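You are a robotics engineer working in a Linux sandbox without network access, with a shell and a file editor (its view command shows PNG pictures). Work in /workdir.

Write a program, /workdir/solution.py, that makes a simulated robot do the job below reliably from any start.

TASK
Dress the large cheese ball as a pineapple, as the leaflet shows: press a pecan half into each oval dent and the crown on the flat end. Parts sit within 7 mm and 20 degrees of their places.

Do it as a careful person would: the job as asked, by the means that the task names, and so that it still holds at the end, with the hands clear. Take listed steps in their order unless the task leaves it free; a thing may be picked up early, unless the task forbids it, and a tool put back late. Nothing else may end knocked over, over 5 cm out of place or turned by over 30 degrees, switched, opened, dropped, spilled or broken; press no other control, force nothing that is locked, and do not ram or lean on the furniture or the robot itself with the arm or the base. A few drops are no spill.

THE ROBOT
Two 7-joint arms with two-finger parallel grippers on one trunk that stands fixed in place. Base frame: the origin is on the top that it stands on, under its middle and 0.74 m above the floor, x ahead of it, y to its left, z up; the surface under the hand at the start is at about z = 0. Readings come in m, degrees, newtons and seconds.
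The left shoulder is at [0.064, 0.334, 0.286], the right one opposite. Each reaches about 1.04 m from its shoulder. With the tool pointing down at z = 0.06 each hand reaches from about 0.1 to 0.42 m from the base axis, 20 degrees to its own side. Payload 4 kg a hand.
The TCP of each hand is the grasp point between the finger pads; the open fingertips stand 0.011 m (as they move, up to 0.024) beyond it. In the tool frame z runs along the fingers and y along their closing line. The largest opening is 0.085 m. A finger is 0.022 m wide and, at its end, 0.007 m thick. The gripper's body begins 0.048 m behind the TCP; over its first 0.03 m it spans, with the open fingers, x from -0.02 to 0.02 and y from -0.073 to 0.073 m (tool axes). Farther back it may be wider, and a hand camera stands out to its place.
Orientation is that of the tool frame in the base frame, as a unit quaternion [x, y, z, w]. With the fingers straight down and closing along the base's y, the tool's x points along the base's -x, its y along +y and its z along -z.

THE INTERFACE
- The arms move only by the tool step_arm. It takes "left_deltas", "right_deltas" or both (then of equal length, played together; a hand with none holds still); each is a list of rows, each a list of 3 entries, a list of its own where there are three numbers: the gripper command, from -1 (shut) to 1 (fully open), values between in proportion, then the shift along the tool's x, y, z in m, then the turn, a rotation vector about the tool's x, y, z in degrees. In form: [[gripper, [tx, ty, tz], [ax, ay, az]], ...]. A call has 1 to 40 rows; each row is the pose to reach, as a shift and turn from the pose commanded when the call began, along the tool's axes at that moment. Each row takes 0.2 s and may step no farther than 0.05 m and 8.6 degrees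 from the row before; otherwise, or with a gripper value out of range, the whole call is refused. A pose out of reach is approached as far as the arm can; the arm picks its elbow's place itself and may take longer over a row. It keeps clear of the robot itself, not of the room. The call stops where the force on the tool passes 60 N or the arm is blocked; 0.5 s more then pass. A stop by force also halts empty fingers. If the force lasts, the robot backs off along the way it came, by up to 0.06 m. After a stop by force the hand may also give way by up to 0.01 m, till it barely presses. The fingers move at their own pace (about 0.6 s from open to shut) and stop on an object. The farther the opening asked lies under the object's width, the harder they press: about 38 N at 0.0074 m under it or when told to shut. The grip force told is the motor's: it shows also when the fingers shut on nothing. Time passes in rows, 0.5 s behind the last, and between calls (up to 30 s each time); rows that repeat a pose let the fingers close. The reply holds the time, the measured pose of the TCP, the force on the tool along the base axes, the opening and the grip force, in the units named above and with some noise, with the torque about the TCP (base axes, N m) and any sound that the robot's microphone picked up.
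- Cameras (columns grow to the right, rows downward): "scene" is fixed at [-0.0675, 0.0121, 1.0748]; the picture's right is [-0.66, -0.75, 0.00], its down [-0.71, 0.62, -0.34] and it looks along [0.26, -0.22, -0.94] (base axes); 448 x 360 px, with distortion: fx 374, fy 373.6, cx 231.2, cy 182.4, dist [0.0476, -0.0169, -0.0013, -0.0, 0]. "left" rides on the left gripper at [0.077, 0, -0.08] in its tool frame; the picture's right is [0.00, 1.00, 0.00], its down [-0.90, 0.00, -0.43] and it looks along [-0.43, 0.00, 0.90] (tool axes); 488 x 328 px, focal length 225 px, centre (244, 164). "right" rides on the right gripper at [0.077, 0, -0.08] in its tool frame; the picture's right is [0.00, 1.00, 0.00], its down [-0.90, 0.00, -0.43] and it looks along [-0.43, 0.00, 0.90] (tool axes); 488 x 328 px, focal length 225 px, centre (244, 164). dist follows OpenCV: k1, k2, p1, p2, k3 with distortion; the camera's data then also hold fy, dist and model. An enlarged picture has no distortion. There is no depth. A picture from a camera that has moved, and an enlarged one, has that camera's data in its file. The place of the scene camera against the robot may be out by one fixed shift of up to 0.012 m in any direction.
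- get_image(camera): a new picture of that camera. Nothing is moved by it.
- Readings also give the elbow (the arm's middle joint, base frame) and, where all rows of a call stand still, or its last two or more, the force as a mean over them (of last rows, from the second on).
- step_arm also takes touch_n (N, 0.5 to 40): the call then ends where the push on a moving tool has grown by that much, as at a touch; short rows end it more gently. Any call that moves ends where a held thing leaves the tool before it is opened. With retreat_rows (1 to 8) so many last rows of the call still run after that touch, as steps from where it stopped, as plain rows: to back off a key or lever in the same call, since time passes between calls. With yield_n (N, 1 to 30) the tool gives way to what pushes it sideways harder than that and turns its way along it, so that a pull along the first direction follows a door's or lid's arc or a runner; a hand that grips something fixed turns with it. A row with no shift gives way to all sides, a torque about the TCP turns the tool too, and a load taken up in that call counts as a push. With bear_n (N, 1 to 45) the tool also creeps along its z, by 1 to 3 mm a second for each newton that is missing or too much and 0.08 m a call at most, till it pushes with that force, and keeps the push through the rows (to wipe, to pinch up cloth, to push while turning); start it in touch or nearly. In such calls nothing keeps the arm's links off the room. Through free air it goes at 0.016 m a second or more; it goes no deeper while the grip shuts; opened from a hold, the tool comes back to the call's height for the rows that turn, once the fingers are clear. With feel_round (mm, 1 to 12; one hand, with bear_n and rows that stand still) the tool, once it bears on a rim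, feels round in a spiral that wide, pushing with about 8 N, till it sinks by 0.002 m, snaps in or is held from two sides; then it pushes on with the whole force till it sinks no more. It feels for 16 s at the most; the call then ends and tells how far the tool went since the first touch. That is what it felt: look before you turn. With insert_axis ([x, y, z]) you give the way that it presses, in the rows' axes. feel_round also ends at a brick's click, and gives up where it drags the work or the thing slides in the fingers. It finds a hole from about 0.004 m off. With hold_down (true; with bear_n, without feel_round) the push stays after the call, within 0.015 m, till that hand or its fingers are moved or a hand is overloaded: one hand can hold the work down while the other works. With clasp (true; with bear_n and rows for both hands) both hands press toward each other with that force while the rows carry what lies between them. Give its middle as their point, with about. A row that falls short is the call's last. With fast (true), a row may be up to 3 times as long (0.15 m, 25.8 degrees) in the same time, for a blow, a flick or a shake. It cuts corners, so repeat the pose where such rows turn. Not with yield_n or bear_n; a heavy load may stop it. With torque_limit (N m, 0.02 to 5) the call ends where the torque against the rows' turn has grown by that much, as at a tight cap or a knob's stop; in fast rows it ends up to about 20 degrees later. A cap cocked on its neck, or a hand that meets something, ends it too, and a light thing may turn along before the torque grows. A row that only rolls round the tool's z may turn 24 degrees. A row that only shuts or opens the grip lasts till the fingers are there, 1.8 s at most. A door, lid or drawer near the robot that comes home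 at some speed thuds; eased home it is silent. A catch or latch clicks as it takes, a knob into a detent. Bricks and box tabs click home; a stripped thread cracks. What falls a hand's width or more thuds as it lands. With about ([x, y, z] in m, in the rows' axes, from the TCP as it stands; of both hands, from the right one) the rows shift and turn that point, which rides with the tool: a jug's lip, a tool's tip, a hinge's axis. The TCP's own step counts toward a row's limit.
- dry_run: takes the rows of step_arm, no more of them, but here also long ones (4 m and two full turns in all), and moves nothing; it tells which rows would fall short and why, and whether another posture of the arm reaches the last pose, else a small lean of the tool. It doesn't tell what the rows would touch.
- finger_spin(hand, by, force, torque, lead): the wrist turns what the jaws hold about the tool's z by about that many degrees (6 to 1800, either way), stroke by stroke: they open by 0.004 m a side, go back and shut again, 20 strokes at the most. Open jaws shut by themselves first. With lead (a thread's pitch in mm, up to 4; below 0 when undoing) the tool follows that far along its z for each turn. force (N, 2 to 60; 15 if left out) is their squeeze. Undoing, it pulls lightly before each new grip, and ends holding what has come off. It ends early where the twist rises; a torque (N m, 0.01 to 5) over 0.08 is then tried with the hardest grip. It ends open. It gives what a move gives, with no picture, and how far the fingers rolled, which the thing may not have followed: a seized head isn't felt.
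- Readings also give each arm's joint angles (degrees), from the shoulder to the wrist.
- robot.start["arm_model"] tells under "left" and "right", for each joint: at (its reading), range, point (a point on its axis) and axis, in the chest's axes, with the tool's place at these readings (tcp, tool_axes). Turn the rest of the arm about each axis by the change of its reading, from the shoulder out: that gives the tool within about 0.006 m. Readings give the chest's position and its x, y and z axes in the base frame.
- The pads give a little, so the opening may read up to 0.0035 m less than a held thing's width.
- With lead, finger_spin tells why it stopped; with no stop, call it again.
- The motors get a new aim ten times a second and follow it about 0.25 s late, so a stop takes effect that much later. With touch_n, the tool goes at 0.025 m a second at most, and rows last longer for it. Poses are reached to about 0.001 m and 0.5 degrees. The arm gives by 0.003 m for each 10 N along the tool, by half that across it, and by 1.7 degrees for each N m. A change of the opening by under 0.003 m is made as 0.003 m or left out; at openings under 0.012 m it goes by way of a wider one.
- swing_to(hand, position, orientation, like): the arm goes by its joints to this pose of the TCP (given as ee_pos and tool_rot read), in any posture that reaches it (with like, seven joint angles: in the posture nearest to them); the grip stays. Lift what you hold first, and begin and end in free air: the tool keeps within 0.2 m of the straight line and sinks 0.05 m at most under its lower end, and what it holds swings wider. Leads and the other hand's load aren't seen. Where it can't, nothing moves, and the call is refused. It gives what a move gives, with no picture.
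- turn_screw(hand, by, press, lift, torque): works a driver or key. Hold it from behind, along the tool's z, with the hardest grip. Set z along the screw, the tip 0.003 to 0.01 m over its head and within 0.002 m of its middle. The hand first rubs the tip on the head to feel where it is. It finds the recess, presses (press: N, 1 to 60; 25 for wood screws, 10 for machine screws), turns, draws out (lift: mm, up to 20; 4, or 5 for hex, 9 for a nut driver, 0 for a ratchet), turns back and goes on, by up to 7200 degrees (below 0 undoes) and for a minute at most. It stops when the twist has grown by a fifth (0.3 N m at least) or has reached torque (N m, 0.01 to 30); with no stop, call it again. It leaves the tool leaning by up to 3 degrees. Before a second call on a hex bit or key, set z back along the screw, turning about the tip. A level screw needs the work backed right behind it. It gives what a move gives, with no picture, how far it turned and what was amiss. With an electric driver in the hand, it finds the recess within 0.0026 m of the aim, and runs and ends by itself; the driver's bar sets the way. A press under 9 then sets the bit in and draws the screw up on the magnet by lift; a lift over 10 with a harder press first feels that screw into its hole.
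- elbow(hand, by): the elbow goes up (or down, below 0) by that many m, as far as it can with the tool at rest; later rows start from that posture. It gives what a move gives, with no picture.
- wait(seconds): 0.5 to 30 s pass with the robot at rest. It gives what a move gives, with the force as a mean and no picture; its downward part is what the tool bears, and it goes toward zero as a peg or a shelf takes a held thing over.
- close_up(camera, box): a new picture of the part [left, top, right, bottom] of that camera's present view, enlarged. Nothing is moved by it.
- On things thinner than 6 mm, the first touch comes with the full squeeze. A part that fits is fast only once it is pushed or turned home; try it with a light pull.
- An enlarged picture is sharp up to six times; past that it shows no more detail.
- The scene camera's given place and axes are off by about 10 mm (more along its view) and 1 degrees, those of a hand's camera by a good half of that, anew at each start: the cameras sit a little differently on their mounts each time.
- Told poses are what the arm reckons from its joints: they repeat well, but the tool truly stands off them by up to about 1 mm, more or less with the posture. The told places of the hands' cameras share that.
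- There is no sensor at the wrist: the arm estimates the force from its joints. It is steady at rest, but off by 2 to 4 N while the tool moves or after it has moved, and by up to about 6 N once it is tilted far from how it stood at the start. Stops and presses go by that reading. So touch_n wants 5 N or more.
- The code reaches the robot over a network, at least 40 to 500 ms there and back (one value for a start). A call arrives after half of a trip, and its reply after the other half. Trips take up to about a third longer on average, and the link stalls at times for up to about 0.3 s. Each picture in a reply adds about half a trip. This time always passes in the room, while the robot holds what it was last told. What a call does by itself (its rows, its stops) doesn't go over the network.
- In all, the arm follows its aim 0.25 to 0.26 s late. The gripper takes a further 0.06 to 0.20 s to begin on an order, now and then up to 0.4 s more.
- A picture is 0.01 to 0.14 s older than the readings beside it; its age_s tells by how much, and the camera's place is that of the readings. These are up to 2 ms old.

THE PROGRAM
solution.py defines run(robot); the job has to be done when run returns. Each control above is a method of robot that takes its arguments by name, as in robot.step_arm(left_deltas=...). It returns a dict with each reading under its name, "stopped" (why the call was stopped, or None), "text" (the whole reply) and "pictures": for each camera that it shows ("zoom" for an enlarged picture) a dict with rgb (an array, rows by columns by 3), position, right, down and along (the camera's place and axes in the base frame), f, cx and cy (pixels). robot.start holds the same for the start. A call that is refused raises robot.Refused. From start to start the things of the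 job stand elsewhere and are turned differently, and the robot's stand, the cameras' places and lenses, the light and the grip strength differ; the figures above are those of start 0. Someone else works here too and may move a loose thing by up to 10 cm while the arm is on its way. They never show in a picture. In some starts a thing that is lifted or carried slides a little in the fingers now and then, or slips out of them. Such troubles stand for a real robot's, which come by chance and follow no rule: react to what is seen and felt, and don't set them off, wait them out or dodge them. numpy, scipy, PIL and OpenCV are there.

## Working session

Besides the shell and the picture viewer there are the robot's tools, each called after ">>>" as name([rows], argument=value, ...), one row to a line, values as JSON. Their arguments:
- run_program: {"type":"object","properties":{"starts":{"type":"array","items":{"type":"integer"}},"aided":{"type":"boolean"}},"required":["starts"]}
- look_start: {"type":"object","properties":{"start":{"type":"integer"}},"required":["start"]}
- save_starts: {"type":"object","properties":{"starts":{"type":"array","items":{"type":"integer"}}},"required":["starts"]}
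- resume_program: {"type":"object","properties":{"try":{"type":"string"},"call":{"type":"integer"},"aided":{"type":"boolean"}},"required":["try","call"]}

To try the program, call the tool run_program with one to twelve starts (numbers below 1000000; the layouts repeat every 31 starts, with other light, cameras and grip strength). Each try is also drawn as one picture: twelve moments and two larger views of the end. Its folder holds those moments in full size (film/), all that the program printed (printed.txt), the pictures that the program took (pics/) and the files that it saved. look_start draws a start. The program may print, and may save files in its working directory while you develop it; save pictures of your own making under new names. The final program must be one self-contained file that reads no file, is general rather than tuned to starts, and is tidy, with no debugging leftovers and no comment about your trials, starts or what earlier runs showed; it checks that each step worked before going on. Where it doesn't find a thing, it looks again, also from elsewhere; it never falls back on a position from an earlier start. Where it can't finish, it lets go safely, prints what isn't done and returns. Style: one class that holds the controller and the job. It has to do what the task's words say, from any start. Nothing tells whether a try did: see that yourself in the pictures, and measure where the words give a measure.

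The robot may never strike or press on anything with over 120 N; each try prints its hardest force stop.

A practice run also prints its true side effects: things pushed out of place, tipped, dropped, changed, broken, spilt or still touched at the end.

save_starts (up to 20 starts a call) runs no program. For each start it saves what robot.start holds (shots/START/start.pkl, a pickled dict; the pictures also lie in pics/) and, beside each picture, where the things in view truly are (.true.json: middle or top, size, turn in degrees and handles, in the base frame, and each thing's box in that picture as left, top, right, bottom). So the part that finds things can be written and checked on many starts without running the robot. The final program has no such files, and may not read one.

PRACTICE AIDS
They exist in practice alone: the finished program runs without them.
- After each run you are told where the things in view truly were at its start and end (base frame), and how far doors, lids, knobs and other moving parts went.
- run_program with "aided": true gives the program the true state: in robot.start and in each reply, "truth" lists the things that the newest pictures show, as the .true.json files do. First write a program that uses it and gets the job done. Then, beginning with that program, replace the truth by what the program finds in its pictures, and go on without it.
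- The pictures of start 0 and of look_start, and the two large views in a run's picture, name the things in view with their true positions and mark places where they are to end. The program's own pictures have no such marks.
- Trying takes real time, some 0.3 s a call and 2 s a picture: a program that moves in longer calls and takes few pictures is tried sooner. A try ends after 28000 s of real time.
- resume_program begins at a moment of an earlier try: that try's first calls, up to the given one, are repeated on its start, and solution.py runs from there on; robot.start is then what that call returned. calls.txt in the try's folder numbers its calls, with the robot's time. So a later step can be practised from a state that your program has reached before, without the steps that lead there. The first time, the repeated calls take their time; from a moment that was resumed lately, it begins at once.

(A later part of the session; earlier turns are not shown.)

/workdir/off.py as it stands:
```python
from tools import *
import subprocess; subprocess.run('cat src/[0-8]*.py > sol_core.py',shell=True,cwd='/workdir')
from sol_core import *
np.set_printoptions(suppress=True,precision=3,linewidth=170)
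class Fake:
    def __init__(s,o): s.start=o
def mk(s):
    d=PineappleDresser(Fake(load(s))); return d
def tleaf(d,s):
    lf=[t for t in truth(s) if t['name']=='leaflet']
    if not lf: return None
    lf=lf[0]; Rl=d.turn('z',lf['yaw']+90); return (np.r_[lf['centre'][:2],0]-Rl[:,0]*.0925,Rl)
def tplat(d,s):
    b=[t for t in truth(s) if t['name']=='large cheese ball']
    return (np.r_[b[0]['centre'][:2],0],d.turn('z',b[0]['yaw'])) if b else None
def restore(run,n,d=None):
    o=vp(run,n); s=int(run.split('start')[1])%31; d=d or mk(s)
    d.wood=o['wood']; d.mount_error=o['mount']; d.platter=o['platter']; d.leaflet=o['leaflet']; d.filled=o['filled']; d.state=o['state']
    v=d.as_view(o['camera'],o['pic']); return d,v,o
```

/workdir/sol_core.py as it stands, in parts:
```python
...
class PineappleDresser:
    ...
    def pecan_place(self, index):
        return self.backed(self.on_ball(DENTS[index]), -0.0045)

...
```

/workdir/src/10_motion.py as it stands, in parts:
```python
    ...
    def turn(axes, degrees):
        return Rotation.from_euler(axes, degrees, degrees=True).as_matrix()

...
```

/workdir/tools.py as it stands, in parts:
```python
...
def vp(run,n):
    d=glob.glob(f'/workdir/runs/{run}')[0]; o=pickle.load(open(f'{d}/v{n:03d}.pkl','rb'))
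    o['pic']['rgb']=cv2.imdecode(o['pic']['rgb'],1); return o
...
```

```bash
cd /workdir; cat tools.py; cat > hist.py <<'EOF'
import sys,pickle,glob
from off import *
run=sys.argv[1]; a,b=int(sys.argv[2]),int(sys.argv[3])
d=mk(int(run.split('start')[1])%31); last=None; ball=None
for n in range(a,b+1):
    try: o=vp(run,n)
    except Exception: continue
    T=o['truth'] or []
    B=[t for t in T if t['name']=='large cheese ball']
    if not B: continue
    ball=B[0]; d.platter=(np.r_[ball['centre'][:2],0],d.turn('z',ball['yaw']))
    P=np.array([t['centre'] for t in T if t['name']=='pecan half']).reshape(-1,3)
    if not len(P): continue
    s=[]
    for i in range(14):
        e=np.linalg.norm(P-d.pecan_place(i)[0],axis=1).min()*1e3
        s.append('%2.0f'%e if e<20 else ' .')
    line=' '.join(s)
    if line!=last and o['point'] is None: print(n,'c%d'%o['call'],'t%.0f'%o['state']['t'],ball['centre'],ball['yaw'],ball['tilt'],line,len(P))
    if o['point'] is None: last=line
EOF
python3 hist.py 051_start13 400 444; grep -v "match\|^\[.*park\|lifted\|recover dev\|look_further\|locate_pl\| fit " runs/051_start2/log.txt | cut -c1-170 | head -130
```

```text
import pickle, json, numpy as np, cv2
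def load(s): return pickle.load(open(f'/workdir/shots/{s}/start.pkl','rb'))
def truth(s):
    out=[]
    for c in ('scene','left','right'):
        for t in json.load(open(f'/workdir/shots/{s}/pics/000_{c}.true.json'))['things']:
            if not any(o['name']==t['name'] and o['centre']==t['centre'] for o in out): out.append(t)
    return out
def save(name,rgb): cv2.imwrite(name,cv2.cvtColor(rgb,cv2.COLOR_RGB2BGR))
def sheet(ims,cols):
    h=max(i.shape[0] for i in ims); w=max(i.shape[1] for i in ims)
    rows=(len(ims)+cols-1)//cols
    o=np.zeros((rows*h,cols*w,3),np.uint8)
    for k,i in enumerate(ims): o[k//cols*h:k//cols*h+i.shape[0],k%cols*w:k%cols*w+i.shape[1]]=i
    return o
import os,glob
def rd(run,n):
    d=glob.glob(f'/workdir/runs/{run:03d}_*')[0] if isinstance(run,int) else run
    return pickle.load(open(f'{d}/{n}.pkl','rb'))[0]
def show(run,names,cols=3,out='v/a.png',scale=1):
    ims=[]
    for n in names:
        try: im=rd(run,n)['rgb'].copy()
        except FileNotFoundError: continue
        if scale!=1: im=cv2.resize(im,None,fx=scale,fy=scale,interpolation=cv2.INTER_CUBIC)
        cv2.putText(im,n,(5,20),0,0.6,(255,0,0),2); ims.append(im)
    save(out,sheet(ims,cols))
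class Plot:
    def __init__(s,xr,yr,w=800,h=800,step=(.1,.1)):
        s.xr,s.yr,s.w,s.h=xr,yr,w,h; s.im=np.full((h,w,3),255,np.uint8)
        for x in np.arange(np.ceil(xr[0]/step[0])*step[0],xr[1],step[0]):
            u=s.px(x,0)[0]; cv2.line(s.im,(u,0),(u,h),(225,225,225)); cv2.putText(s.im,'%g'%round(x,3),(u-10,h-4),0,.35,(0,0,0))
        for y in np.arange(np.ceil(yr[0]/step[1])*step[1],yr[1],step[1]):
            v=s.px(0,y)[1]; cv2.line(s.im,(0,v),(w,v),(225,225,225)); cv2.putText(s.im,'%g'%round(y,3),(2,v),0,.35,(0,0,0))
    def px(s,x,y): return int((x-s.xr[0])/(s.xr[1]-s.xr[0])*s.w),int((s.yr[1]-y)/(s.yr[1]-s.yr[0])*s.h)
    def dot(s,x,y,c,r=2): cv2.circle(s.im,s.px(x,y),r,c,-1)
    def line(s,xs,ys,c): cv2.polylines(s.im,[np.array([s.px(x,y) for x,y in zip(xs,ys)])],False,c,1)
def vp(run,n):
    d=glob.glob(f'/workdir/runs/{run}')[0]; o=pickle.load(open(f'{d}/v{n:03d}.pkl','rb'))
    o['pic']['rgb']=cv2.imdecode(o['pic']['rgb'],1); return o
def vshow(run,ns,cols=4,out='v/a.png',scale=1):
    ims=[]
    for n in ns:
        try: im=vp(run,n)['pic']['rgb'].copy()
        except FileNotFoundError: continue
        if scale!=1: im=cv2.resize(im,None,fx=scale,fy=scale,interpolation=cv2.INTER_AREA)
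        cv2.putText(im,str(n),(5,20),0,0.6,(255,0,0),2); ims.append(im)
    save(out,sheet(ims,cols))
401 c1544 t2711 [0.326, -0.183, 0.029] -145.0 0  2  3  2  3  1  1  2  1  2  2  1  1  2  . 14
413 c1592 t2792 [0.326, -0.183, 0.029] -145.0 0  2  .  2  3  1  .  2  1  2  2  1  1  2  . 12
415 c1616 t2830 [0.326, -0.183, 0.029] -145.0 0  2  4  2  3  2  .  2  1  2  .  1  2  2  . 13
416 c1618 t2833 [0.326, -0.183, 0.029] -145.0 0  2  4  2  3  2  1  2  1  2  .  1  2  2  . 14
428 c1648 t2892 [0.331, -0.174, 0.029] -144.0 0  1  3  2  3  1  2  2  2  3  .  1  1  2  . 14
435 c1681 t2944 [0.332, -0.175, 0.029] -143.0 0  2  3  2  .  1  1  2  5  .  .  .  .  .  . 14
440 c1700 t2985 [0.332, -0.175, 0.029] -143.0 0  2  3  2  .  1  1  1  6  .  .  .  .  .  . 14
441 c1720 t3016 [0.332, -0.174, 0.029] -144.0 0  1  5  2  .  4  5  2  .  .  .  .  .  .  . 14
[65 c31 p16] === dent 0
[65 c31 p16] inspect pecan [0.495 0.166 0.008] hints 8
[75 c36 p19]    -> [0.4895 0.1628 0.0046] yaw -42 tilt 0 flat True mis 0.20 [0.09  0.069] true ([0.489, 0.163, 0.005], 138.0, 0)
[75 c36 p19] take left cost 0.0 gap 0.0060 w 0.0181 tilt 0 clear 0.030 
[107 c54 p21]    press left True lean 0 F0 0.1 6.5:0.0 4.7:-0.0 3.4:-0.1 1.5:0.2 1.6:0.2 0.7:-0.1 0.4:1.7 0.4:1.8 0.3:4.1
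[111 c57 p22]    in 0 True err [-0.1  1.   0. ] yaw -0 mis 0.16 gr 0.147 TRUE err [-1.  1. -0.] yaw 0 tilt 0
[127 c66 p22]    press left True lean 0 F0 1.9 3.9:0.0 2.8:0.1 1.9:-0.0 0.8:-0.3 0.6:1.6 0.5:3.8 0.5:4.6 0.5:6.4
[130 c69 p23]    in 0 True err [-0.2  1.1  0. ] yaw -0 mis 0.16 gr 0.146 TRUE err [-1.  1. -0.] yaw 0 tilt 0
[130 c69 p23] === dent 1
[130 c69 p23] inspect pecan [0.569 0.143 0.008] hints 9
[138 c74 p26]    -> [0.5713 0.1426 0.0046] yaw 50 tilt 0 flat True mis 0.22 [0.131 0.092] true ([0.571, 0.143, 0.005], 51.0, 0)
[138 c74 p26] === dent 1
[138 c74 p26] inspect pecan [ 0.173 -0.292  0.008] hints 7
[150 c80 p29]    -> [ 0.1732 -0.3035  0.0046] yaw 2 tilt 0 flat True mis 0.23 [0.115 0.136] true ([0.173, -0.303, 0.005], 3.0, 0)
[150 c80 p29] === dent 1
[150 c80 p29] inspect pecan [ 0.145 -0.017  0.008] hints 6
[165 c87 p32]    -> [ 0.1391 -0.0193  0.0047] yaw 137 tilt 0 flat True mis 0.32 [0.099 0.079] true ([0.139, -0.019, 0.005], 138.0, 0)
[165 c87 p32] === dent 1
[165 c87 p32] inspect pecan [ 0.186 -0.185  0.008] hints 7
[175 c93 p35]    -> [ 0.1879 -0.1883  0.0046] yaw 32 tilt 0 flat True mis 0.20 [0.138 0.069] true ([0.188, -0.188, 0.005], -149.0, 0)
[175 c93 p35] take left cost 0.0 gap 0.0060 w 0.0181 tilt 0 clear 0.038 
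[203 c109 p37]    press left True lean 0 F0 1.1 7.2:0.0 4.7:-0.3 3.7:0.3 1.7:0.5 1.7:0.5 0.6:0.9 0.4:3.1
[207 c112 p38]    in 1 True err [-0.7  0.8  0. ] yaw -0 mis 0.17 gr 0.144 TRUE err [-2.  1.  1.] yaw 0 tilt -1
[219 c119 p38]    press left True lean 0 F0 0.6 4.2:0.0 3.1:-0.4 2.0:-0.4 1.1:-0.4 0.9:1.6 0.9:6.4
[223 c122 p39]    in 1 True err [-0.7  0.9  0. ] yaw -0 mis 0.19 gr 0.143 TRUE err [-2.  1.  1.] yaw 0 tilt -1
[223 c122 p39] === dent 2
[223 c122 p39] inspect pecan [ 0.252 -0.037  0.008] hints 6
[230 c127 p42]    -> [ 0.2522 -0.0347  0.0046] yaw 75 tilt 0 flat True mis 0.21 [0.134 0.154] true ([0.252, -0.034, 0.005], -105.0, 0)
[230 c127 p42] take left cost 0.0 gap 0.0060 w 0.0181 tilt 0 clear 0.052 
[265 c147 p44]    press left True lean 0 F0 1.2 6.9:0.0 5.0:0.4 3.9:0.6 2.0:0.6 0.8:0.6 0.8:0.6 0.1:0.4 -0.1:2.3 -0.1:2.8
[269 c150 p45]    in 2 True err [0.7 0.1 0. ] yaw 0 mis 0.17 gr 0.149 TRUE err [-0. -0. -0.] yaw 0 tilt 1
[285 c159 p45]    press left True lean 0 F0 1.9 3.9:0.0 3.1:-0.2 2.1:0.2 1.0:0.6 0.2:1.2 0.1:3.5 0.0:5.0 -0.0:6.2
[288 c162 p46]    in 2 True err [0.6 0.1 0. ] yaw -0 mis 0.18 gr 0.153 TRUE err [-0. -0. -0.] yaw 0 tilt 1
[288 c162 p46] === dent 3
[288 c162 p46] inspect pecan [0.21  0.065 0.008] hints 7
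[297 c167 p49]    -> [0.2084 0.067  0.0047] yaw -4 tilt 0 flat True mis 0.26 [0.141 0.134] true ([0.208, 0.068, 0.005], -3.0, 0)
[297 c167 p49] take left cost 0.0 gap 0.0060 w 0.0181 tilt 0 clear 0.038 
[328 c184 p51]    press left True lean 0 F0 0.9 6.7:0.0 4.6:-0.3 3.4:-0.3 2.2:0.2 1.2:-0.1 0.8:0.9 1.0:1.5 1.0:3.7
[331 c187 p52]    in 3 True err [-0.6  0.3  0. ] yaw -0 mis 0.16 gr 0.149 TRUE err [-1.  0.  1.] yaw 0 tilt -1
[344 c194 p52]    press left True lean 0 F0 0.6 3.7:0.0 2.8:0.3 1.6:0.3 1.6:0.5 1.1:3.1 1.0:5.1
[347 c197 p53]    in 3 True err [-0.7  0.3  0. ] yaw -0 mis 0.17 gr 0.146 TRUE err [-1.  0.  1.] yaw 0 tilt -1
[347 c197 p53] === dent 4
[347 c197 p53] inspect pecan [0.372 0.125 0.008] hints 6
[354 c202 p56]    -> [0.374  0.1266 0.0045] yaw 50 tilt 180 flat True mis 0.23 [0.012 0.032] true ([0.373, 0.127, 0.005], 50.0, 180)
[354 c202 p56] take left cost 4.3 gap 0.0060 w 0.0181 tilt 65 clear 0.008 
[379 c211 p57] put_down
[398 c218 p57]    at [ 0.2269 -0.2069  0.0795]
[398 c218 p57] === dent 4
[398 c218 p57] inspect pecan [0.44  0.17  0.008] hints 7
[412 c224 p60]    -> [0.4408 0.1723 0.0045] yaw 94 tilt 0 flat True mis 0.27 [0.102 0.089] true ([0.441, 0.172, 0.005], -85.0, 0)
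[412 c224 p60] take left cost 0.0 gap 0.0060 w 0.0181 tilt 0 clear 0.060 
[443 c240 p62]    press left True lean 0 F0 1.5 7.0:0.0 5.0:0.5 3.9:0.4 1.7:1.1 1.6:1.1 0.8:1.1 -0.1:2.9
[446 c243 p63]    in 4 True err [0.6 0.6 0. ] yaw -0 mis 0.19 gr 0.162 TRUE err [-0.  0. -0.] yaw -0 tilt -1
[462 c252 p63]    press left True lean 0 F0 1.0 3.7:0.0 2.9:-0.2 1.6:-0.0 0.6:-0.2 0.4:2.1 0.4:2.9 0.4:4.2 0.4:5.7
[466 c255 p64]    in 4 True err [0.5 0.6 0. ] yaw 0 mis 0.21 gr 0.164 TRUE err [-0.  0. -0.] yaw -0 tilt -1
[466 c255 p64] === dent 5
[466 c255 p64] inspect pecan [ 0.26  -0.24   0.006] hints 5
[475 c261 p67]    -> [ 0.2444 -0.2259  0.0047] yaw 161 tilt 0 flat True mis 0.25 [0.115 0.119] true ([0.244, -0.225, 0.005], -19.0, 0)
[475 c261 p67] take left cost 0.0 gap 0.0060 w 0.0181 tilt 0 clear 0.055 
[510 c279 p69]    press left True lean 0 F0 0.6 6.5:0.0 4.6:-0.1 3.5:0.8 2.4:0.9 1.0:1.2 0.7:1.9 0.5:2.0 0.5:3.8
[514 c282 p70]    in 5 True err [0.  0.4 0. ] yaw -0 mis 0.15 gr 0.133 TRUE err [-0. -1.  0.] yaw 0 tilt -1
[528 c290 p70]    press left True lean 0 F0 1.8 3.9:0.0 2.7:-0.2 1.7:-0.6 1.1:1.0 1.1:2.2 1.0:4.3 1.0:6.5
[531 c293 p71]    in 5 True err [0.  0.6 0. ] yaw -0 mis 0.16 gr 0.134 TRUE err [-0. -1.  0.] yaw 0 tilt -1
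[531 c293 p71] === dent 6
[531 c293 p71] inspect pecan [ 0.374 -0.35   0.008] hints 4
[541 c299 p74]    -> [ 0.3729 -0.3479  0.0126] yaw -19 tilt 0 flat True mis 0.21 [0.081 0.06 ] true ([0.372, -0.347, 0.013], -18.0, 0)
[541 c299 p74] take right cost 0.0 gap 0.0060 w 0.0181 tilt 0 clear 0.060 
[583 c319 p76]    press right True lean 0 F0 0.0 7.1:0.0 5.2:-0.1 3.8:-1.0 1.7:0.1 1.7:0.1 0.5:0.6 0.5:0.5 0.1:2.8
[586 c322 p77]    in 6 True err [ 0.1 -1.   0. ] yaw 0 mis 0.18 gr 0.158 TRUE err [ 0. -0. -1.] yaw 0 tilt -1
[602 c331 p77]    press right True lean 0 F0 2.8 3.9:0.0 3.0:-0.5 2.1:-0.3 0.8:-0.1 0.0:0.5 -0.0:2.2 -0.1:4.7 -0.1:6.1
[605 c334 p78]    in 6 True err [ 0.1 -0.9  0. ] yaw 0 mis 0.18 gr 0.160 TRUE err [ 0. -0. -1.] yaw 0 tilt -1
[605 c334 p78] === dent 7
[605 c334 p78] inspect pecan [ 0.404 -0.398  0.008] hints 4
[613 c339 p81]    -> [ 0.4017 -0.3946  0.0125] yaw -75 tilt 0 flat True mis 0.27 [0.113 0.11 ] true ([0.402, -0.395, 0.013], 105.0, 0)
[613 c339 p81] take right cost 0.0 gap 0.0060 w 0.0181 tilt 0 clear 0.063 
[645 c356 p83]    press right True lean 0 F0 1.5 6.9:0.0 5.0:0.5 3.8:0.8 1.9:1.0 1.2:1.6 0.9:1.2 0.0:1.4 -0.0:4.7
[649 c359 p84]    in 7 True err [0.1 0.  0. ] yaw -0 mis 0.16 gr 0.130 TRUE err [-1.  1. -0.] yaw -0 tilt -1
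[663 c367 p84]    press right True lean 0 F0 2.3 4.2:0.0 2.9:-0.6 1.9:-0.5 1.0:-0.1 0.7:2.4 0.6:2.9 0.6:7.3
[667 c370 p85]    in 7 True err [0.  0.1 0. ] yaw -1 mis 0.16 gr 0.128 TRUE err [-1.  1. -0.] yaw -0 tilt -1
[667 c370 p85] === dent 8
[667 c370 p85] inspect pecan [ 0.25  -0.526  0.008] hints 4
[682 c379 p89]    -> [ 0.2493 -0.5272  0.009 ] yaw -55 tilt 40 flat False mis 0.57 [0.057 0.039 0.054] true ([0.25, -0.527, 0.009], 126.0, 45)
[682 c379 p89] take right cost 2.4 gap 0.0060 w 0.0306 tilt 40 clear 0.054 
[699 c387 p90] put_down
[711 c393 p90]    at [ 0.58   -0.4755  0.092 ]
[711 c393 p90] === dent 8
[711 c393 p90] inspect pecan [ 0.308 -0.603  0.008] hints 5
[720 c398 p93]    -> [ 0.3111 -0.6046  0.0044] yaw 12 tilt 0 flat True mis 0.30 [0.098 0.096] true ([0.312, -0.605, 0.005], -168.0, 0)
[720 c398 p93] take right cost 0.0 gap 0.0060 w 0.0181 tilt 0 clear 0.060 
[756 c418 p95]    press right True lean 0 F0 1.5 7.1:0.0 4.8:-0.1 3.2:-0.7 2.6:-0.5 1.5:-1.6 0.3:-1.8 0.5:-1.8 -0.5:0.2 -0.5:0.4 -0.7:3.0
[760 c421 p96]    in 8 True err [-1.6 -1.2  0. ] yaw -1 mis 0.18 gr 0.161 TRUE err [-1.  1.  0.] yaw -0 tilt -1
[776 c430 p96]    press right True lean 0 F0 2.0 3.3:0.0 3.4:0.0 2.0:-0.7 0.9:-0.6 0.4:-0.7 0.4:0.9 0.3:4.0 0.3:5.5
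[779 c433 p97]    in 8 True err [-1.5 -1.2  0. ] yaw -0 mis 0.17 gr 0.161 TRUE err [-1.  1.  0.] yaw -0 tilt -1
[779 c433 p97] === dent 9
[779 c433 p97] inspect pecan [ 0.58  -0.48   0.006] hints 4
[791 c440 p100]    -> [ 0.5799 -0.4788  0.0044] yaw 1 tilt 0 flat True mis 0.44 [0.101 0.068] true ([0.58, -0.479, 0.005], -179.0, 0)
[791 c440 p100] take right cost 0.0 gap 0.0060 w 0.0181 tilt 0 clear 0.026 
[829 c459 p102]    press right True lean 0 F0 0.0 7.2:0.0 4.9:1.5 3.9:1.1 2.2:0.4 1.3:0.1 0.9:0.8 0.7:2.7
[832 c462 p103]    in 9 True err [ 0.  -1.5  0. ] yaw -0 mis 0.15 gr 0.124 TRUE err [-0.  1.  0.] yaw 0 tilt -1
[845 c469 p103]    press right True lean 0 F0 1.0 3.6:0.0 2.8:0.5 1.6:-0.1 1.7:-0.2 1.0:2.6 0.9:5.4
[848 c472 p104]    in 9 True err [ 0.  -1.5  0. ] yaw -0 mis 0.16 gr 0.119 TRUE err [-0.  1.  0.] yaw 0 tilt -1
[848 c472 p104] === dent 10
[848 c472 p104] inspect pecan [ 0.237 -0.102  0.008] hints 3
[856 c477 p107]    -> [ 0.236  -0.0989  0.0043] yaw 6 tilt 0 flat True mis 0.31 [0.095 0.15 ] true ([0.236, -0.1, 0.005], -174.0, 0)
[856 c477 p107] take right cost 0.0 gap 0.0060 w 0.0181 tilt 0 clear 0.055 
[909 c508 p115]    press right True lean 8 F0 -0.1 7.3:0.0 4.8:0.3 3.4:0.5 2.4:1.6 1.2:1.1 0.7:0.7 -0.6:0.3 -1.1:-0.3 -1.2:0.1 -1.3:1.5 -1.4:2.9
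[913 c511 p116]    in 10 False  TRUE err [-21. -25.  -6.] yaw 2 tilt -20
Setback: the pecan does not lie well in its dent.
[925 c520 p122] === dent 10
[925 c520 p122] inspect pecan [ 0.494 -0.11   0.008] hints 3
Setback: its shape is not seen clearly.
[954 c537 p132] === dent 10
[1014 c562 p140] inspect pecan [ 0.169 -0.299  0.008] hints 3
[1033 c570 p143]    -> [ 0.173  -0.3033  0.0046] yaw -178 tilt 0 flat True mis 0.18 [0.059 0.124] true ([0.173, -0.303, 0.005], 3.0, 0)
[1033 c570 p143] take left cost 1.0 gap 0.0060 w 0.0181 tilt 15 clear 0.030 
[1046 c577 p144] put_down
[1061 c584 p144]    at [0.429  0.16   0.0921]
[1061 c584 p144] === dent 10
[1061 c584 p144] inspect pecan [0.42  0.16  0.006] hints 3
[1067 c589 p147]    -> [0.4196 0.1602 0.0046] yaw 1 tilt 0 flat True mis 0.23 [0.11  0.099] true ([0.419, 0.16, 0.005], 0.0, 0)
[1067 c589 p147] take right cost 1.2 gap 0.0020 w 0.0181 tilt 0 clear 0.059 
[1113 c613 p149]    press right False lean 8 F0 1.2 7.1:0.0 4.8:0.9 3.5:0.9 2.0:-0.4 1.8:-0.4 0.5:-0.9 -0.2:-0.7 -0.9:-0.5 -0.9:-0.5 -1.3:1.8 -1.3:1.9
[1117 c616 p150]    in 10 False  TRUE err [-21. -25.  -6.] yaw 2 tilt -20
Setback: the pecan does not lie well in its dent.
[1129 c625 p156] === dent 10
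[1129 c625 p156] inspect pecan [ 0.518 -0.104  0.008] hints 3
[1146 c634 p160]    -> [ 0.5179 -0.1048  0.0091] yaw 80 tilt 43 flat False mis 0.36 [0.08  0.035 0.075] true ([0.518, -0.105, 0.009], -100.0, 50)
Setback: no grip fits the pecan.
[1159 c643 p166] === dent 10
[1159 c643 p166] inspect pecan [ 0.152 -0.019  0.008] hints 4
```

```bash
cd /workdir; ls runs | tail -60 | tr '\n' ' '; for r in runs/04[2-5]_* runs/051*; do [ -f $r/log.txt ] && { echo $r $(grep FINAL $r/log.txt | cut -c1-150); grep -B1 " in 1[0-3] " $r/log.txt | grep -v "^--" | paste - - | awk '{print}' | sed -E 's/\[[0-9]+ c[0-9]+ p[0-9]+\]//g' | grep "7\.[0-9]:0.0\|6\.[0-9]:0.0" | sed -E 's/F0 [-0-9.]+ .* ([-0-9.]+:[-0-9.]+ [-0-9.]+:[-0-9.]+ [-0-9.]+:[-0-9.]+)\t/\1/' | cut -c1-120; }; done
```

```text
015_start0 016_start0 017_start0 018_start0 019_start0 020_start0 021_start0 022_start0 023_start0 024_start0 025_start0 026_start0 027_start0 028_start0 029_start0 030_start0 031_start0 032_start0 033_start0 034_start0 035_start0 036_start0 037_start13 037_start2 037_start7 038_start13 039_start13 040_start13 041_start0 042_start13 043_start0 043_start5 044_start0 044_start1 044_start2 044_start7 045_start0 045_start1 045_start3 045_start5 045_start7 045_start9 046_start0 046_start1 046_start12 046_start5 046_start7 046_start9 047_start7 048_start7 049_start7 050_start0 050_start1 050_start5 050_start7 050_start9 051_start0 051_start13 051_start2 051_start26 runs/051_start0 [2997 c1672 p515] FINAL 1/1 1/0 1/0 2/0 2/0 1/0 1/0 35/2 1/0 1/0 15/0 34/2 33/1 34/1 crown (array([ 1., -0., 48.]), 60)
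    press right True lean 0 0.8:0.6 0.4:1.0 0.0:2.7    in 10 False  TRUE err [ 21. -25.  -5.] yaw -1 tilt -18
    press right True lean 0 0.2:1.6 0.3:2.2 0.3:4.8    in 10 False  TRUE err [ 21. -25.  -5.] yaw -1 tilt -18
    press right True lean 0 0.1:1.1 -0.4:2.3 -0.4:3.7    in 10 False  TRUE err [-1. 23.  1.] yaw -5 tilt 2
    press right True lean 0 1.0:1.7 0.9:1.6 0.0:3.5    in 10 False  TRUE err [ 0. 15.  0.] yaw -1 tilt -1
runs/051_start13 [3034 c1729 p445] FINAL 1/2 5/0 2/1 40/0 4/1 5/1 2/0 33/3 33/5 33/5 31/1 32/1 32/6 31/6 crown (array([ 0., -3., 47.]), 60)
    press right True lean 0 0.1:-0.6 -0.5:0.0 -0.6:3.0    in 10 True err [ 0.1 -0.2  0. ] yaw -1 mis 0.55 gr 0.190 TRUE 
    press right True lean 0 1.9:0.3 1.0:1.5 0.5:2.7    in 11 False  TRUE err [-23.  26.  -6.] yaw -2 tilt -20
    press right True lean 0 0.6:-0.2 0.3:2.2 0.1:3.2    in 11 True err [ 0.2 -1.   0. ] yaw 0 mis 0.40 gr 0.154 TRUE err
    press right True lean 0 F0 -0.1 7.1:0.0 5.2:0.3 3.7:2.7	    in 12 False err [-2.3  5.5 -0. ] yaw -1 mis 0.38 gr 0.17
    press right True lean 0 0.0:1.5 -0.5:0.5 -0.6:3.7    in 12 True err [ 0.3  2.  -0. ] yaw -0 mis 0.29 gr 0.138 TRUE e
    press right True lean 0 1.4:1.4 0.8:2.1 0.7:3.5    in 13 False  TRUE err [-25.  25.  -5.] yaw 1 tilt -16
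runs/051_start2 [2941 c1579 p528] FINAL 2/0 2/0 12/0 2/1 11/2 1/1 14/1 2/0 1/0 1/0 31/0 32/1 25/7 34/1 crown (array([-0., -0., 48.]), 60)
    press right True lean 8 -1.2:0.1 -1.3:1.5 -1.4:2.9    in 10 False  TRUE err [-21. -25.  -6.] yaw 2 tilt -20
    press right False lean 8 -0.9:-0.5 -1.3:1.8 -1.3:1.9    in 10 False  TRUE err [-21. -25.  -6.] yaw 2 tilt -20
    press right False lean 8 -0.7:1.1 -0.9:2.2 -2.3:1.3    in 10 False  TRUE err [-22. -24.  -5.] yaw 0 tilt -20
    press right True lean 8 -1.0:1.7 -1.0:1.8 -1.0:2.7    in 10 False  TRUE err [ 5. 32. -0.] yaw 21 tilt 5
runs/051_start26 [3335 c2076 p631] FINAL 2/1 4/0 1/1 41/0 11/1 11/2 9/2 34/1 33/5 33/5 27/3 28/0 28/4 26/7 crown (array([ 1., 2., 48.]), 60)
    press right True lean 0 0.1:-0.1 -0.4:2.5 -0.2:3.7    in 10 True err [ 0.2 -0.2  0. ] yaw 2 mis 0.24 gr 0.145 TRUE e
    press right True lean 4 -0.2:-0.4 -0.4:2.5 -0.5:4.3    in 11 False  TRUE err [-23.  22.  -5.] yaw -1 tilt -20
    press right True lean 4 0.6:1.7 0.5:1.7 0.3:9.2    in 11 False  TRUE err [ -1. -23.  -1.] yaw 5 tilt 20
    press right True lean 4 0.2:1.2 0.1:1.7 -0.1:4.0    in 11 False  TRUE err [ -1. -10.   1.] yaw -0 tilt -1
    press right True lean 4 0.2:-0.3 -0.5:0.5 -0.7:2.9    in 12 False  TRUE err [ 19. -27.  -7.] yaw -4 tilt -24
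    press right True lean 4 -0.1:0.2 -0.5:0.6 -0.6:3.4    in 12 True err [-0.1 -0.4  0. ] yaw 1 mis 0.23 gr 0.140 TRUE e
```

```bash
cd /workdir; grep -n "def take" -A32 src_044/40_handling.py | head -60; grep -n "def seat_pecan" -A28 src_044/50_job.py; grep -n "def press_home" -A20 src_044/50_job.py; ls *.py
```

```text
94:    def take(self, plan, thing):
95-        """Hover, make sure that the thing still lies there, close the fingers on it and lift it."""
96-        hand, grip, solid, place = plan["hand"], plan["grip"], thing["solid"], thing["pose"][0]
97-        self.set_opening(hand, grip["width"] + 2 * grip["gap"])
98-        self.go(plan)
99-        radius, leeway = (0.028, 0.003) if solid is PECAN else (0.07, 0.012)
100-        sighting = self.sight(self.photo(hand, place, radius), solid, place, 0.5 * radius)
101-        if sighting is None or np.linalg.norm(np.cross(sighting["ray"], place - sighting["eye"])) > leeway:
102-            self.take_note(self.photo(hand))
103-            raise Setback("it is not under the hand")
104-        if solid is PECAN:
105-            thing = self.fit_thing(solid, thing["sightings"] + [sighting], thing["pose"])
106-        hover, above, tool = self.way_to(self.placed(thing["pose"], grip["pose"]))
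107-        self.glide(hand, above)
108-        if not self.feel_to(hand, tool):
109-            raise Setback("the fingers met something")
110-        self.set_opening(hand, grip["width"] - 0.009)
111-        if not self.is_holding() and solid is PECAN:
112-            self.set_opening(hand, 0.009)
113-        if not self.is_holding():
114-            raise Setback("the fingers closed on nothing")
115-        self.held = {"hand": hand, "grip": grip, "solid": solid}
116-        if solid is PECAN:
117-            self.pecans = [pecan for pecan in self.pecans if np.linalg.norm(pecan - place) > 0.012]
118-        else:
119-            self.crown = None
120-        self.glide(hand, above, hover, within=0.006)
121-        if not self.is_holding():
122-            raise Setback("it slipped out of the fingers")
123-
124-    def putting_plan(self, room, usable):
125-        """A plan to put the held thing down where there is this much room and the spot is usable, or None."""
126-        hand, grip = self.held["hand"], self.held["grip"]
87:    def seat_pecan(self, index):
88-        """Lay the held pecan into its dent, let go and press it home."""
89-        hand, plan = self.active, self.seating_plan(self.active, index)
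90-        if not plan:
91-            raise Setback("the dent is out of reach")
92-        self.go(plan)
93-        self.check_platter(hand)
94-        if not self.is_holding():
95-            raise Setback("the pecan slipped out of the fingers")
96-        hover, tool = plan["poses"]
97-        heights = np.r_[0.007, 0.005, 0.0035, np.arange(0.002, -0.003, -0.0007)]
98-        self.press(hand, tool, self.on_ball(DENTS[index])[1][:, 2], heights, 2.5)
99-        self.set_opening(hand, RELEASE_OPENING)
100-        self.held = None
101-        self.withdraw(hand, hover)
102-        pecan = self.pecan_in(hand, index)
103-        if not pecan:
104-            raise Setback("the pecan does not lie well in its dent")
105-        self.press_home(plan, index, pecan)
106-
107-    def fill_dent(self, index):
108-        """One try to fill a dent; it may end with a pecan only brought into a better place."""
109-        plans = self.seating_plans(index)
110-        hands = [plan["hand"] for plan in plans]
111-        self.tried.append(self.choose_pecan(hands))
112-        pecan = self.inspect(PECAN, self.tried[-1])
113-        place = self.tried[-1] = pecan["pose"][0]
114-        if any(np.linalg.norm(place - self.on_ball(DENTS[other])[0]) < 0.012 for other in self.filled):
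115-            return
65:    def press_home(self, plan, index, pecan):
66-        """From hovering, press on the pecan in a dent with the shut fingertips, and check that it stays."""
67-        hand, (hover, (_, axes)) = plan["hand"], plan["poses"]
68-        normal = self.on_ball(DENTS[index])[1][:, 2]
69-        top = pecan[0] + 0.0045 * normal - self.tip_reach(0) * axes[:, 2], axes
70-        self.set_opening(hand, 0)
71-        felt = self.press(hand, top, normal, np.arange(0.004, -0.0061, -0.001), 5)
72-        self.withdraw(hand, hover)
73-        self.set_opening(hand, 0.03)
74-        if not felt or not self.pecan_in(hand, index):
75-            raise Setback("the pecan did not stay in its dent")
76-
77-    def pecan_in(self, hand, index):
78-        """The pose of the pecan that the hand's camera sees well seated in a dent, dome up, or None."""
79-        dent = self.on_ball(DENTS[index])
80-        place = self.backed(dent, -0.0045)
81-        sighting = self.sight(self.photo(hand, place[0], 0.028), PECAN, place[0], 0.012)
82-        if not sighting or sighting["grooves"] < 0.04:
83-            return None
84-        pose, misfit = self.fit_solid(PECAN, [sighting], place, dent, True)
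85-        return pose if misfit < 0.9 and self.is_seated(pose, index) else None
base.py
crownfit.py
dev1.py
dev2.py
dev3.py
dev4.py
dev5.py
dev6.py
dev7.py
dev_base.py
dev_exp.py
dev_log.py
dev_x.py
hist.py
mkinsp.py
off.py
plot_layouts.py
reach.py
recon.py
recon2.py
sol_core.py
solution.py
t.py
t2.py
tools.py
tri.py
```

```bash
cd /workdir; for r in runs/04[1-5]_* ; do echo $r $(ls $r | grep -c pkl) $(grep -c "in 1[0-3] True" $r/printed.txt) $(grep -c "in 1[0-3] False" $r/printed.txt) $(wc -l < $r/printed.txt); done; grep -B1 " in 1[0-3] " runs/04[1-5]_*/printed.txt | grep -v "^--" | cut -c1-200 | head -50; grep -v "match\|^\[.*park\|lifted\|recover dev\|look_further\|locate_pl\| fit " runs/051_start0/log.txt | cut -c1-170 | sed -n '/=== dent 7/,/=== dent 8/p' | head -40
```

```text
runs/041_start0 0 0 0 31
runs/042_start13 32 0 0 10
runs/043_start0 1 0 0 25
runs/043_start5 1 0 0 19
runs/044_start0 3470 4 4 4439
runs/044_start1 1670 8 3 2286
runs/044_start2 3440 0 0 4512
runs/044_start7 2334 0 1 3362
runs/045_start0 0 0 0 37
runs/045_start1 0 0 0 69
runs/045_start3 0 0 0 28
runs/045_start5 0 0 0 36
runs/045_start7 0 0 0 44
runs/045_start9 0 0 0 44
runs/044_start0/printed.txt-[3348 c2037 p665]    press right True lean 0 F0 0.4 6.9:0.0 5.0:-0.1 3.3:-1.1 1.9:0.8 1.9:0.8 1.2:0.4 -0.0:0.1 -0.1:3.1
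runs/044_start0/printed.txt:[3351 c2040 p666]    in 10 False  TRUE err [ 1. 46. -6.] yaw 10 tilt 122
runs/044_start0/printed.txt-[4255 c2534 p825]    press right True lean 0 F0 -0.5 6.6:0.0 5.4:0.7 3.5:-0.2 2.5:-0.0 1.4:-0.2 0.4:-0.3 0.4:-0.3 -0.0:1.2 -0.1:2.7
runs/044_start0/printed.txt:[4258 c2537 p826]    in 12 False  TRUE err [-24. -24.  -5.] yaw -1 tilt -16
runs/044_start0/printed.txt-[5599 c3123 p1005]    press left True lean 0 F0 0.2 7.0:0.0 4.7:-0.8 3.5:-0.4 2.1:-0.2 1.5:0.0 1.5:2.0 1.4:4.8
runs/044_start0/printed.txt:[5602 c3126 p1006]    in 13 True err [ 0.8 -0.5 -0. ] yaw 0 mis 0.32 gr 0.154 TRUE err [-1. -0.  0.] yaw 0 tilt -1
runs/044_start0/printed.txt-[5616 c3135 p1006]    press left True lean 0 F0 0.2 4.0:0.0 3.0:1.2 1.6:-0.1 1.5:-0.1 -0.0:-0.5 -0.1:1.7 -0.2:3.4 -0.3:5.4
runs/044_start0/printed.txt:[5619 c3138 p1007]    in 13 True err [ 0.9 -0.5 -0. ] yaw 0 mis 0.31 gr 0.159 TRUE err [-1. -0.  0.] yaw 0 tilt -1
runs/044_start0/printed.txt-[5685 c3183 p1015]    in 8 True err [ 0.2 -0.9  0. ] yaw -0 mis 0.38 gr 0.214 TRUE err [-1. -1.  1.] yaw -0 tilt -1
runs/044_start0/printed.txt:[5692 c3186 p1016]    in 13 True err [ 1.3 -0.5 -0. ] yaw 0 mis 0.33 gr 0.153 TRUE err [-0. -0. -0.] yaw 0 tilt -1
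runs/044_start0/printed.txt-[5703 c3193 p1016]    press left True lean 0 F0 -1.4 3.6:0.0 2.3:2.8 1.9:1.0 0.9:0.6 0.0:2.5 -0.2:6.1
runs/044_start0/printed.txt:[5706 c3196 p1017]    in 13 True err [ 1.1 -0.5 -0. ] yaw 0 mis 0.32 gr 0.157 TRUE err [-0. -0. -0.] yaw 0 tilt -1
runs/044_start0/printed.txt-[21544 c10674 p3391]    press right True lean 4 F0 0.4 7.9:0.0 5.1:0.1 3.9:0.3 2.7:0.7 1.4:-0.1 1.1:-0.2 1.1:-0.2 -0.4:-0.3 -0.6:2.8
runs/044_start0/printed.txt:[21547 c10677 p3392]    in 12 False  TRUE err [-24. -25.  -6.] yaw -1 tilt -16
runs/044_start0/printed.txt-[21648 c10738 p3409]    press right False lean 4 F0 -0.2 7.4:0.0 5.7:0.1 4.2:0.4 2.3:0.7 1.4:1.8 1.4:1.7 0.1:1.3 0.1:1.3 -0.9:1.0 -1.4:1.8 -1.5:1.7
runs/044_start0/printed.txt:[21651 c10741 p3410]    in 12 False  TRUE err [-3. 30.  2.] yaw 5 tilt 44
runs/044_start1/printed.txt-[2027 c1175 p321]    press right True lean 0 F0 2.0 7.1:0.0 5.3:-0.0 3.8:0.1 2.2:0.3 1.5:0.2 0.9:0.2 0.6:0.5 0.3:3.3
runs/044_start1/printed.txt:[2030 c1178 p322]    in 10 True err [0.2 0.9 0. ] yaw -1 mis 0.40 gr 0.194 TRUE err [-2.  0. -0.] yaw 0 tilt -1
runs/044_start1/printed.txt-[2043 c1186 p322]    press right True lean 0 F0 1.4 4.5:0.0 3.0:-0.2 2.3:-0.4 0.9:0.2 0.5:1.5 0.4:3.4 0.3:6.1
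runs/044_start1/printed.txt:[2046 c1189 p323]    in 10 True err [0.2 0.8 0. ] yaw -0 mis 0.26 gr 0.194 TRUE err [-2.  0. -0.] yaw 0 tilt -1
runs/044_start1/printed.txt-[2691 c1565 p441]    press left True lean 4 F0 -2.6 7.4:0.0 5.2:-0.1 3.6:0.5 2.3:1.0 1.5:1.9 1.0:1.5 0.1:1.4 0.1:1.4 -0.0:4.3
runs/044_start1/printed.txt:[2694 c1568 p442]    in 12 True err [ 0.9 -0.2  0. ] yaw 0 mis 0.19 gr 0.174 TRUE err [-2. -0.  0.] yaw -0 tilt -1
runs/044_start1/printed.txt-[2707 c1576 p442]    press left True lean 4 F0 -2.3 4.5:0.0 3.1:2.4 2.4:2.2 1.2:-0.1 0.6:2.1 0.6:4.2 0.5:5.3
runs/044_start1/printed.txt:[2711 c1579 p443]    in 12 True err [ 0.9 -0.   0. ] yaw -0 mis 0.18 gr 0.175 TRUE err [-2. -0.  0.] yaw -0 tilt -1
runs/044_start1/printed.txt-[2785 c1623 p454]    press left True lean 0 F0 0.3 7.2:0.0 5.2:-0.4 3.3:-0.3 1.9:0.7 1.8:2.6
runs/044_start1/printed.txt:[2788 c1626 p455]    in 13 True err [1.6 0.8 0. ] yaw -0 mis 0.21 gr 0.136 TRUE err [6. 0. 0.] yaw 0 tilt -1
runs/044_start1/printed.txt-[2798 c1632 p455]    press left True lean 0 F0 -1.2 3.9:0.0 3.3:1.4 2.6:1.8 1.8:4.4 1.7:6.1
runs/044_start1/printed.txt:[2801 c1635 p456]    in 13 True err [1.6 0.8 0. ] yaw -0 mis 0.20 gr 0.133 TRUE err [6. 0. 0.] yaw 0 tilt -1
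runs/044_start1/printed.txt-[2882 c1683 p476] park left
runs/044_start1/printed.txt:[2893 c1688 p477]    in 10 False err [-5.9 -0.6  0. ] yaw -1 mis 0.28 gr 0.193 TRUE err [-2.  0. -0.] yaw 0 tilt -1
runs/044_start1/printed.txt-recover dev [-0.2  0.1 -0.8] F [-2.4  3.9  1.7] w 0.03 gf 0.0 
runs/044_start1/printed.txt:[2901 c1692 p479]    in 12 False err [-6.8  0.7  0. ] yaw -1 mis 0.18 gr 0.180 TRUE err [-2. -0.  0.] yaw -0 tilt -1
runs/044_start1/printed.txt-[2905 c1694 p480] park right
runs/044_start1/printed.txt:[2918 c1700 p481]    in 13 True err [-0.2  0.3  0. ] yaw 0 mis 0.22 gr 0.130 TRUE err [6. 0. 0.] yaw 0 tilt -1
runs/044_start1/printed.txt-[2931 c1707 p481]    press left True lean 0 F0 0.1 3.8:0.0 3.1:-1.0 2.4:-1.2 1.8:0.4 1.8:2.1 1.7:5.5
runs/044_start1/printed.txt:[2934 c1710 p482]    in 13 True err [-0.4  0.4  0. ] yaw 0 mis 0.22 gr 0.129 TRUE err [6. 0. 0.] yaw 0 tilt -1
runs/044_start1/printed.txt-[6138 c3490 p982]    press left True lean 0 F0 -1.5 6.8:0.0 5.3:0.1 4.1:0.9 2.2:1.5 1.4:0.5 0.8:-0.8 0.8:-0.8 -0.6:-0.7 -0.7:0.9 -0.6:2.2 -0.7:3.7
runs/044_start1/printed.txt:[6142 c3493 p983]    in 11 False  TRUE err [22. 24. -6.] yaw 1 tilt -18
runs/044_start7/printed.txt-[5333 c2835 p841]    press left True lean 4 F0 2.5 7.0:0.0 5.6:0.5 4.1:-0.6 2.6:-0.8 1.3:-0.4 1.2:-0.5 0.3:0.5 -0.3:0.8 -0.3:3.6
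runs/044_start7/printed.txt:[5336 c2838 p842]    in 12 False  TRUE err [-24. -24.  -5.] yaw -1 tilt -16
[530 c337 p78] === dent 7
[530 c337 p78] inspect pecan [ 0.497 -0.023  0.008] hints 6
[537 c342 p81]    -> [ 0.5012 -0.0239  0.0044] yaw 39 tilt 0 flat True mis 0.24 [0.136 0.145] true ([0.5, -0.023, 0.005], 40.0, 0)
[537 c342 p81] take left cost 0.0 gap 0.0060 w 0.0181 tilt 0 clear 0.025 
[576 c363 p83]    press left True lean 0 F0 -0.4 7.8:0.0 5.7:1.5 3.7:0.4 2.2:0.7 1.5:0.4 1.5:0.4 -0.1:0.3 -0.1:3.0
[579 c366 p84]    in 7 True err [0.8 0.4 0. ] yaw -0 mis 0.31 gr 0.160 TRUE err [-0.  0.  0.] yaw -0 tilt -1
[593 c375 p84]    press left True lean 0 F0 0.5 4.2:0.0 3.2:1.0 2.1:-0.5 1.1:0.3 0.1:0.6 -0.1:2.7 -0.1:4.5 -0.1:6.1
[596 c378 p85]    in 7 True err [0.6 0.2 0. ] yaw -0 mis 0.31 gr 0.162 TRUE err [-0.  0.  0.] yaw -0 tilt -1
[596 c378 p85] === dent 8
```

```bash
cd /workdir; cat dev3.py | head -80; cat dev2.py | head -60
```

```text
class D(Dev):
    def fit_rims(s,traced,hands=()):
        m=super().fit_rims(traced,hands); print('fit',[len(r[0]) for v,r in traced],round(m,2),s.place_of(s.platter),*[(h,(s.mount_error[h][:3]*1e3).round(1),np.degrees(s.mount_error[h][3:]).round(2)) for h in hands]); return m
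def run(robot):
    d=D(robot); t0=time.time()
    V=[d.as_view(c,p) for c,p in robot.start['pictures'].items()]
    d.find_leaflet(V); d.find_platter(V)
    T=robot.start['truth']
    cr=[t for t in T if t['name']=='pineapple crown']
    if cr: d.crown_axis=(np.r_[cr[0]['centre'][:2],.02],np.r_[cr[0]['centre'][:2],.075])
    d.calibrate(); print([ (t['centre'],t['yaw']) for t in T if t['name']=='large cheese ball'],d.state['t'],time.time()-t0)
    P=sorted([t for t in T if t['name']=='pecan half'],key=lambda t:-t['tilt'])[:5]+cr
    for t in P:
        c=np.array(t['centre']); earlier=[]; crown=t['name']!='pecan half'
        keep=d.crown_axis
        if crown: d.crown_axis=None
        for k in range(3):
            h=d.look_at(c,.24 if crown else .19,HANDS,earlier,35 if k<2 else 38,lean=60 if crown else 40)
            if not h: print('no view',t); break
            earlier.append(d.aim[h][1]); d.photo(h); v=d.photo(h,c,.06 if crown else .028); print(v['n'],h,t['name'],c,t['tilt'],round(d.state['t']),round(time.time()-t0))
def things(o,name): return [t for t in o['truth'] if t['name']==name]
def setup(robot,di,zt=.003):
    d=Dev(robot); o=robot.start
    lf=things(o,'leaflet')[0]; Rl=d.turn('z',lf['yaw']+90); d.leaflet=(np.r_[lf['centre'][:2],0]-Rl[:,0]*.0925,Rl)
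    b=things(o,'large cheese ball'); d.platter=(np.r_[b[0]['centre'][:2],0],d.turn('z',b[0]['yaw']))
    cr=things(o,'pineapple crown')
    if cr: d.crown_axis=(np.r_[cr[0]['centre'][:2],.02],np.r_[cr[0]['centre'][:2],.075])
    for t in [t for t in things(o,'pecan half') if t['tilt']==0]:
        pc=np.array(t['centre'])-[0,0,.0048]; yaw=t['yaw']
        c,Rd=d.on_ball(DENTS[di]); n=Rd[:,2]; opts=[]
        for h in HANDS:
          for f in (0,180):
            R=d.turn('z',yaw+f)@DOWN; a=d.plan(h,[(pc+[0,0,.1],R),(pc+[0,0,.024+zt],R)],.034)
            for g in (0,180):
              R2=Rd@d.turn('z',g)@DOWN; b=a and d.plan(h,[(c+n*.08,R2),(c+n*.024,R2)],.018,a['q'])
              if a and b: opts.append(dict(a,cost=a['cost']+b['cost'],R2=R2))
        pl=d.cheapest(opts)
        if not pl: continue
        h=pl['hand']; R=pl['R2']; d.set_opening(h,.034); d.go(pl)
        d.glide(h,pl['poses'][1]); d.set_opening(h,.009); d.glide(h,pl['poses'][0])
        if d.state[h+'_grip_width']<.012: continue
        try: d.go(d.plan(h,[(c+n*.08,R),(c+n*.024,R)]))
        except Setback as e: print(e); continue
        return d,h,c,n,R
def run(robot):
    d,h,c,n,R=setup(robot,0)
    def depth(): return round(((d.pose(h)[0]-c)@n-.024)*1e3,1)
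    def at(mm,y=0,x=0): return (c+n*(.024+mm/1000)+R[:,1]*y/1000+R[:,0]*x/1000,R)
    def look(name):
        o=d.rawpic(h,name,c,.02); p=o['pictures']['zoom']; im=cv2.GaussianBlur(p['rgb'].astype(float),(0,0),1.5)
        m=(im[...,0]>1.35*im[...,1])&(im[...,0]>1.5*im[...,2]); m[:60]=0; m[125:]=0
        v,u=np.nonzero(m); ray=np.array(p['along'])+np.array(p['right'])*(u.mean()-p['cx'])/p['f']+np.array(p['down'])*(v.mean()-p['cy'])/p['f']
        P=np.array(p['position']); X=P+ray*((c+n*.005-P)@n)/(ray@n)
        return round((X-c)@R[:,1]*1e3,2)
    st={'y':0,'off':None}
    def probe(tag):
        d.set_opening(h,.023); d.glide(h,at(3,st['y']),rest=1); y0=look('a'); out=[]
        if st['off'] is None: st['off']=y0
        yp=y0-st['off']; s=-1 if yp>0 else 1
        for y in np.arange(2.6,7.1,.3):
            d.glide(h,at(3,yp+s*y),rest=1,within=.02); o=d.state
            out.append('%.1f/%.1f/%.1f/%.1f'%(s*((d.pose(h)[0]-c)@R[:,1]*1e3-yp),s*np.array(o[h+'_contact_force'])@R[:,1],o[h+'_grip_force'],mv:=s*(look('a')-y0)))
            if abs(mv)>1.5: break
        print(tag,'y/F/gf/moved',*out)
        st['y']=yp+s*mv
        d.glide(h,at(3,st['y']),rest=1,within=.02)
    d.glide(h,at(4),rest=1)
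    probe('dropped'); probe('again'); probe('again')
    for push in (-.5,.3,1,2,4,0.3,1,2,4):
        d.glide(h,at(20,st['y'])); d.set_opening(h,.007)
        d.glide(h,at(11,st['y']),rest=0); d.glide(h,at(8.8-push,st['y']),step=.002,rest=2,within=.03); d.log(h,f'top {push} {depth()}')
        try: d.glide(h,at(20,st['y']),step=.004,within=.03)
        except Setback as e: print(e); d.glide(h,at(20,st['y']))
        probe(f'  top {push}'); probe('  again')
```

```bash
cd /workdir; sed -i 's/if line!=last and o\[.point.\] is None: print/if o["point"] is None and len(P)>=6 and (last is None or any((x=="." )!=(y==".") or (x!="." and y!="." and abs(int(x)-int(y))>2) for x,y in zip(line.split(),last.split()))): print/; s/    if o\[.point.\] is None: last=line/    if o["point"] is None and len(P)>=6: last=line/' hist.py; python3 hist.py 051_start2 100 528 | awk 'NR%1==0' | cut -c1-110 | head -70
```

```text
102 c452 t816 [0.409, -0.126, 0.029] -92.0 0  .  2  .  2  1  1  1  1  2  .  .  .  .  . 10
105 c474 t852 [0.409, -0.126, 0.029] -92.0 0  .  2  .  2  1  1  1  1  2  1  .  .  .  . 12
109 c487 t875 [0.409, -0.126, 0.029] -92.0 0  2  2  3  2  1  1  1  1  .  1  .  .  .  . 12
110 c489 t878 [0.409, -0.126, 0.029] -92.0 0  2  2  3  2  1  1  1  1  2  1  .  .  .  . 13
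145 c586 t1064 [0.409, -0.126, 0.029] -92.0 0  .  .  .  2  .  1  .  .  .  1  .  .  .  . 6
149 c602 t1095 [0.409, -0.126, 0.029] -92.0 0  2  2  4  2  1  1  1  1  2  1  .  .  .  . 14
218 c799 t1444 [0.409, -0.126, 0.029] -92.0 0  2  2  5  2  3  1  2  1  .  1  .  .  .  . 13
220 c815 t1469 [0.409, -0.126, 0.029] -92.0 0  2  2  5  2  4  1  2  1  2  1  .  .  .  . 14
524 c1571 t2925 [0.41, -0.126, 0.029] -92.0 0  2  2 12  2 11  1 14  2  1  1  .  .  .  . 14
```

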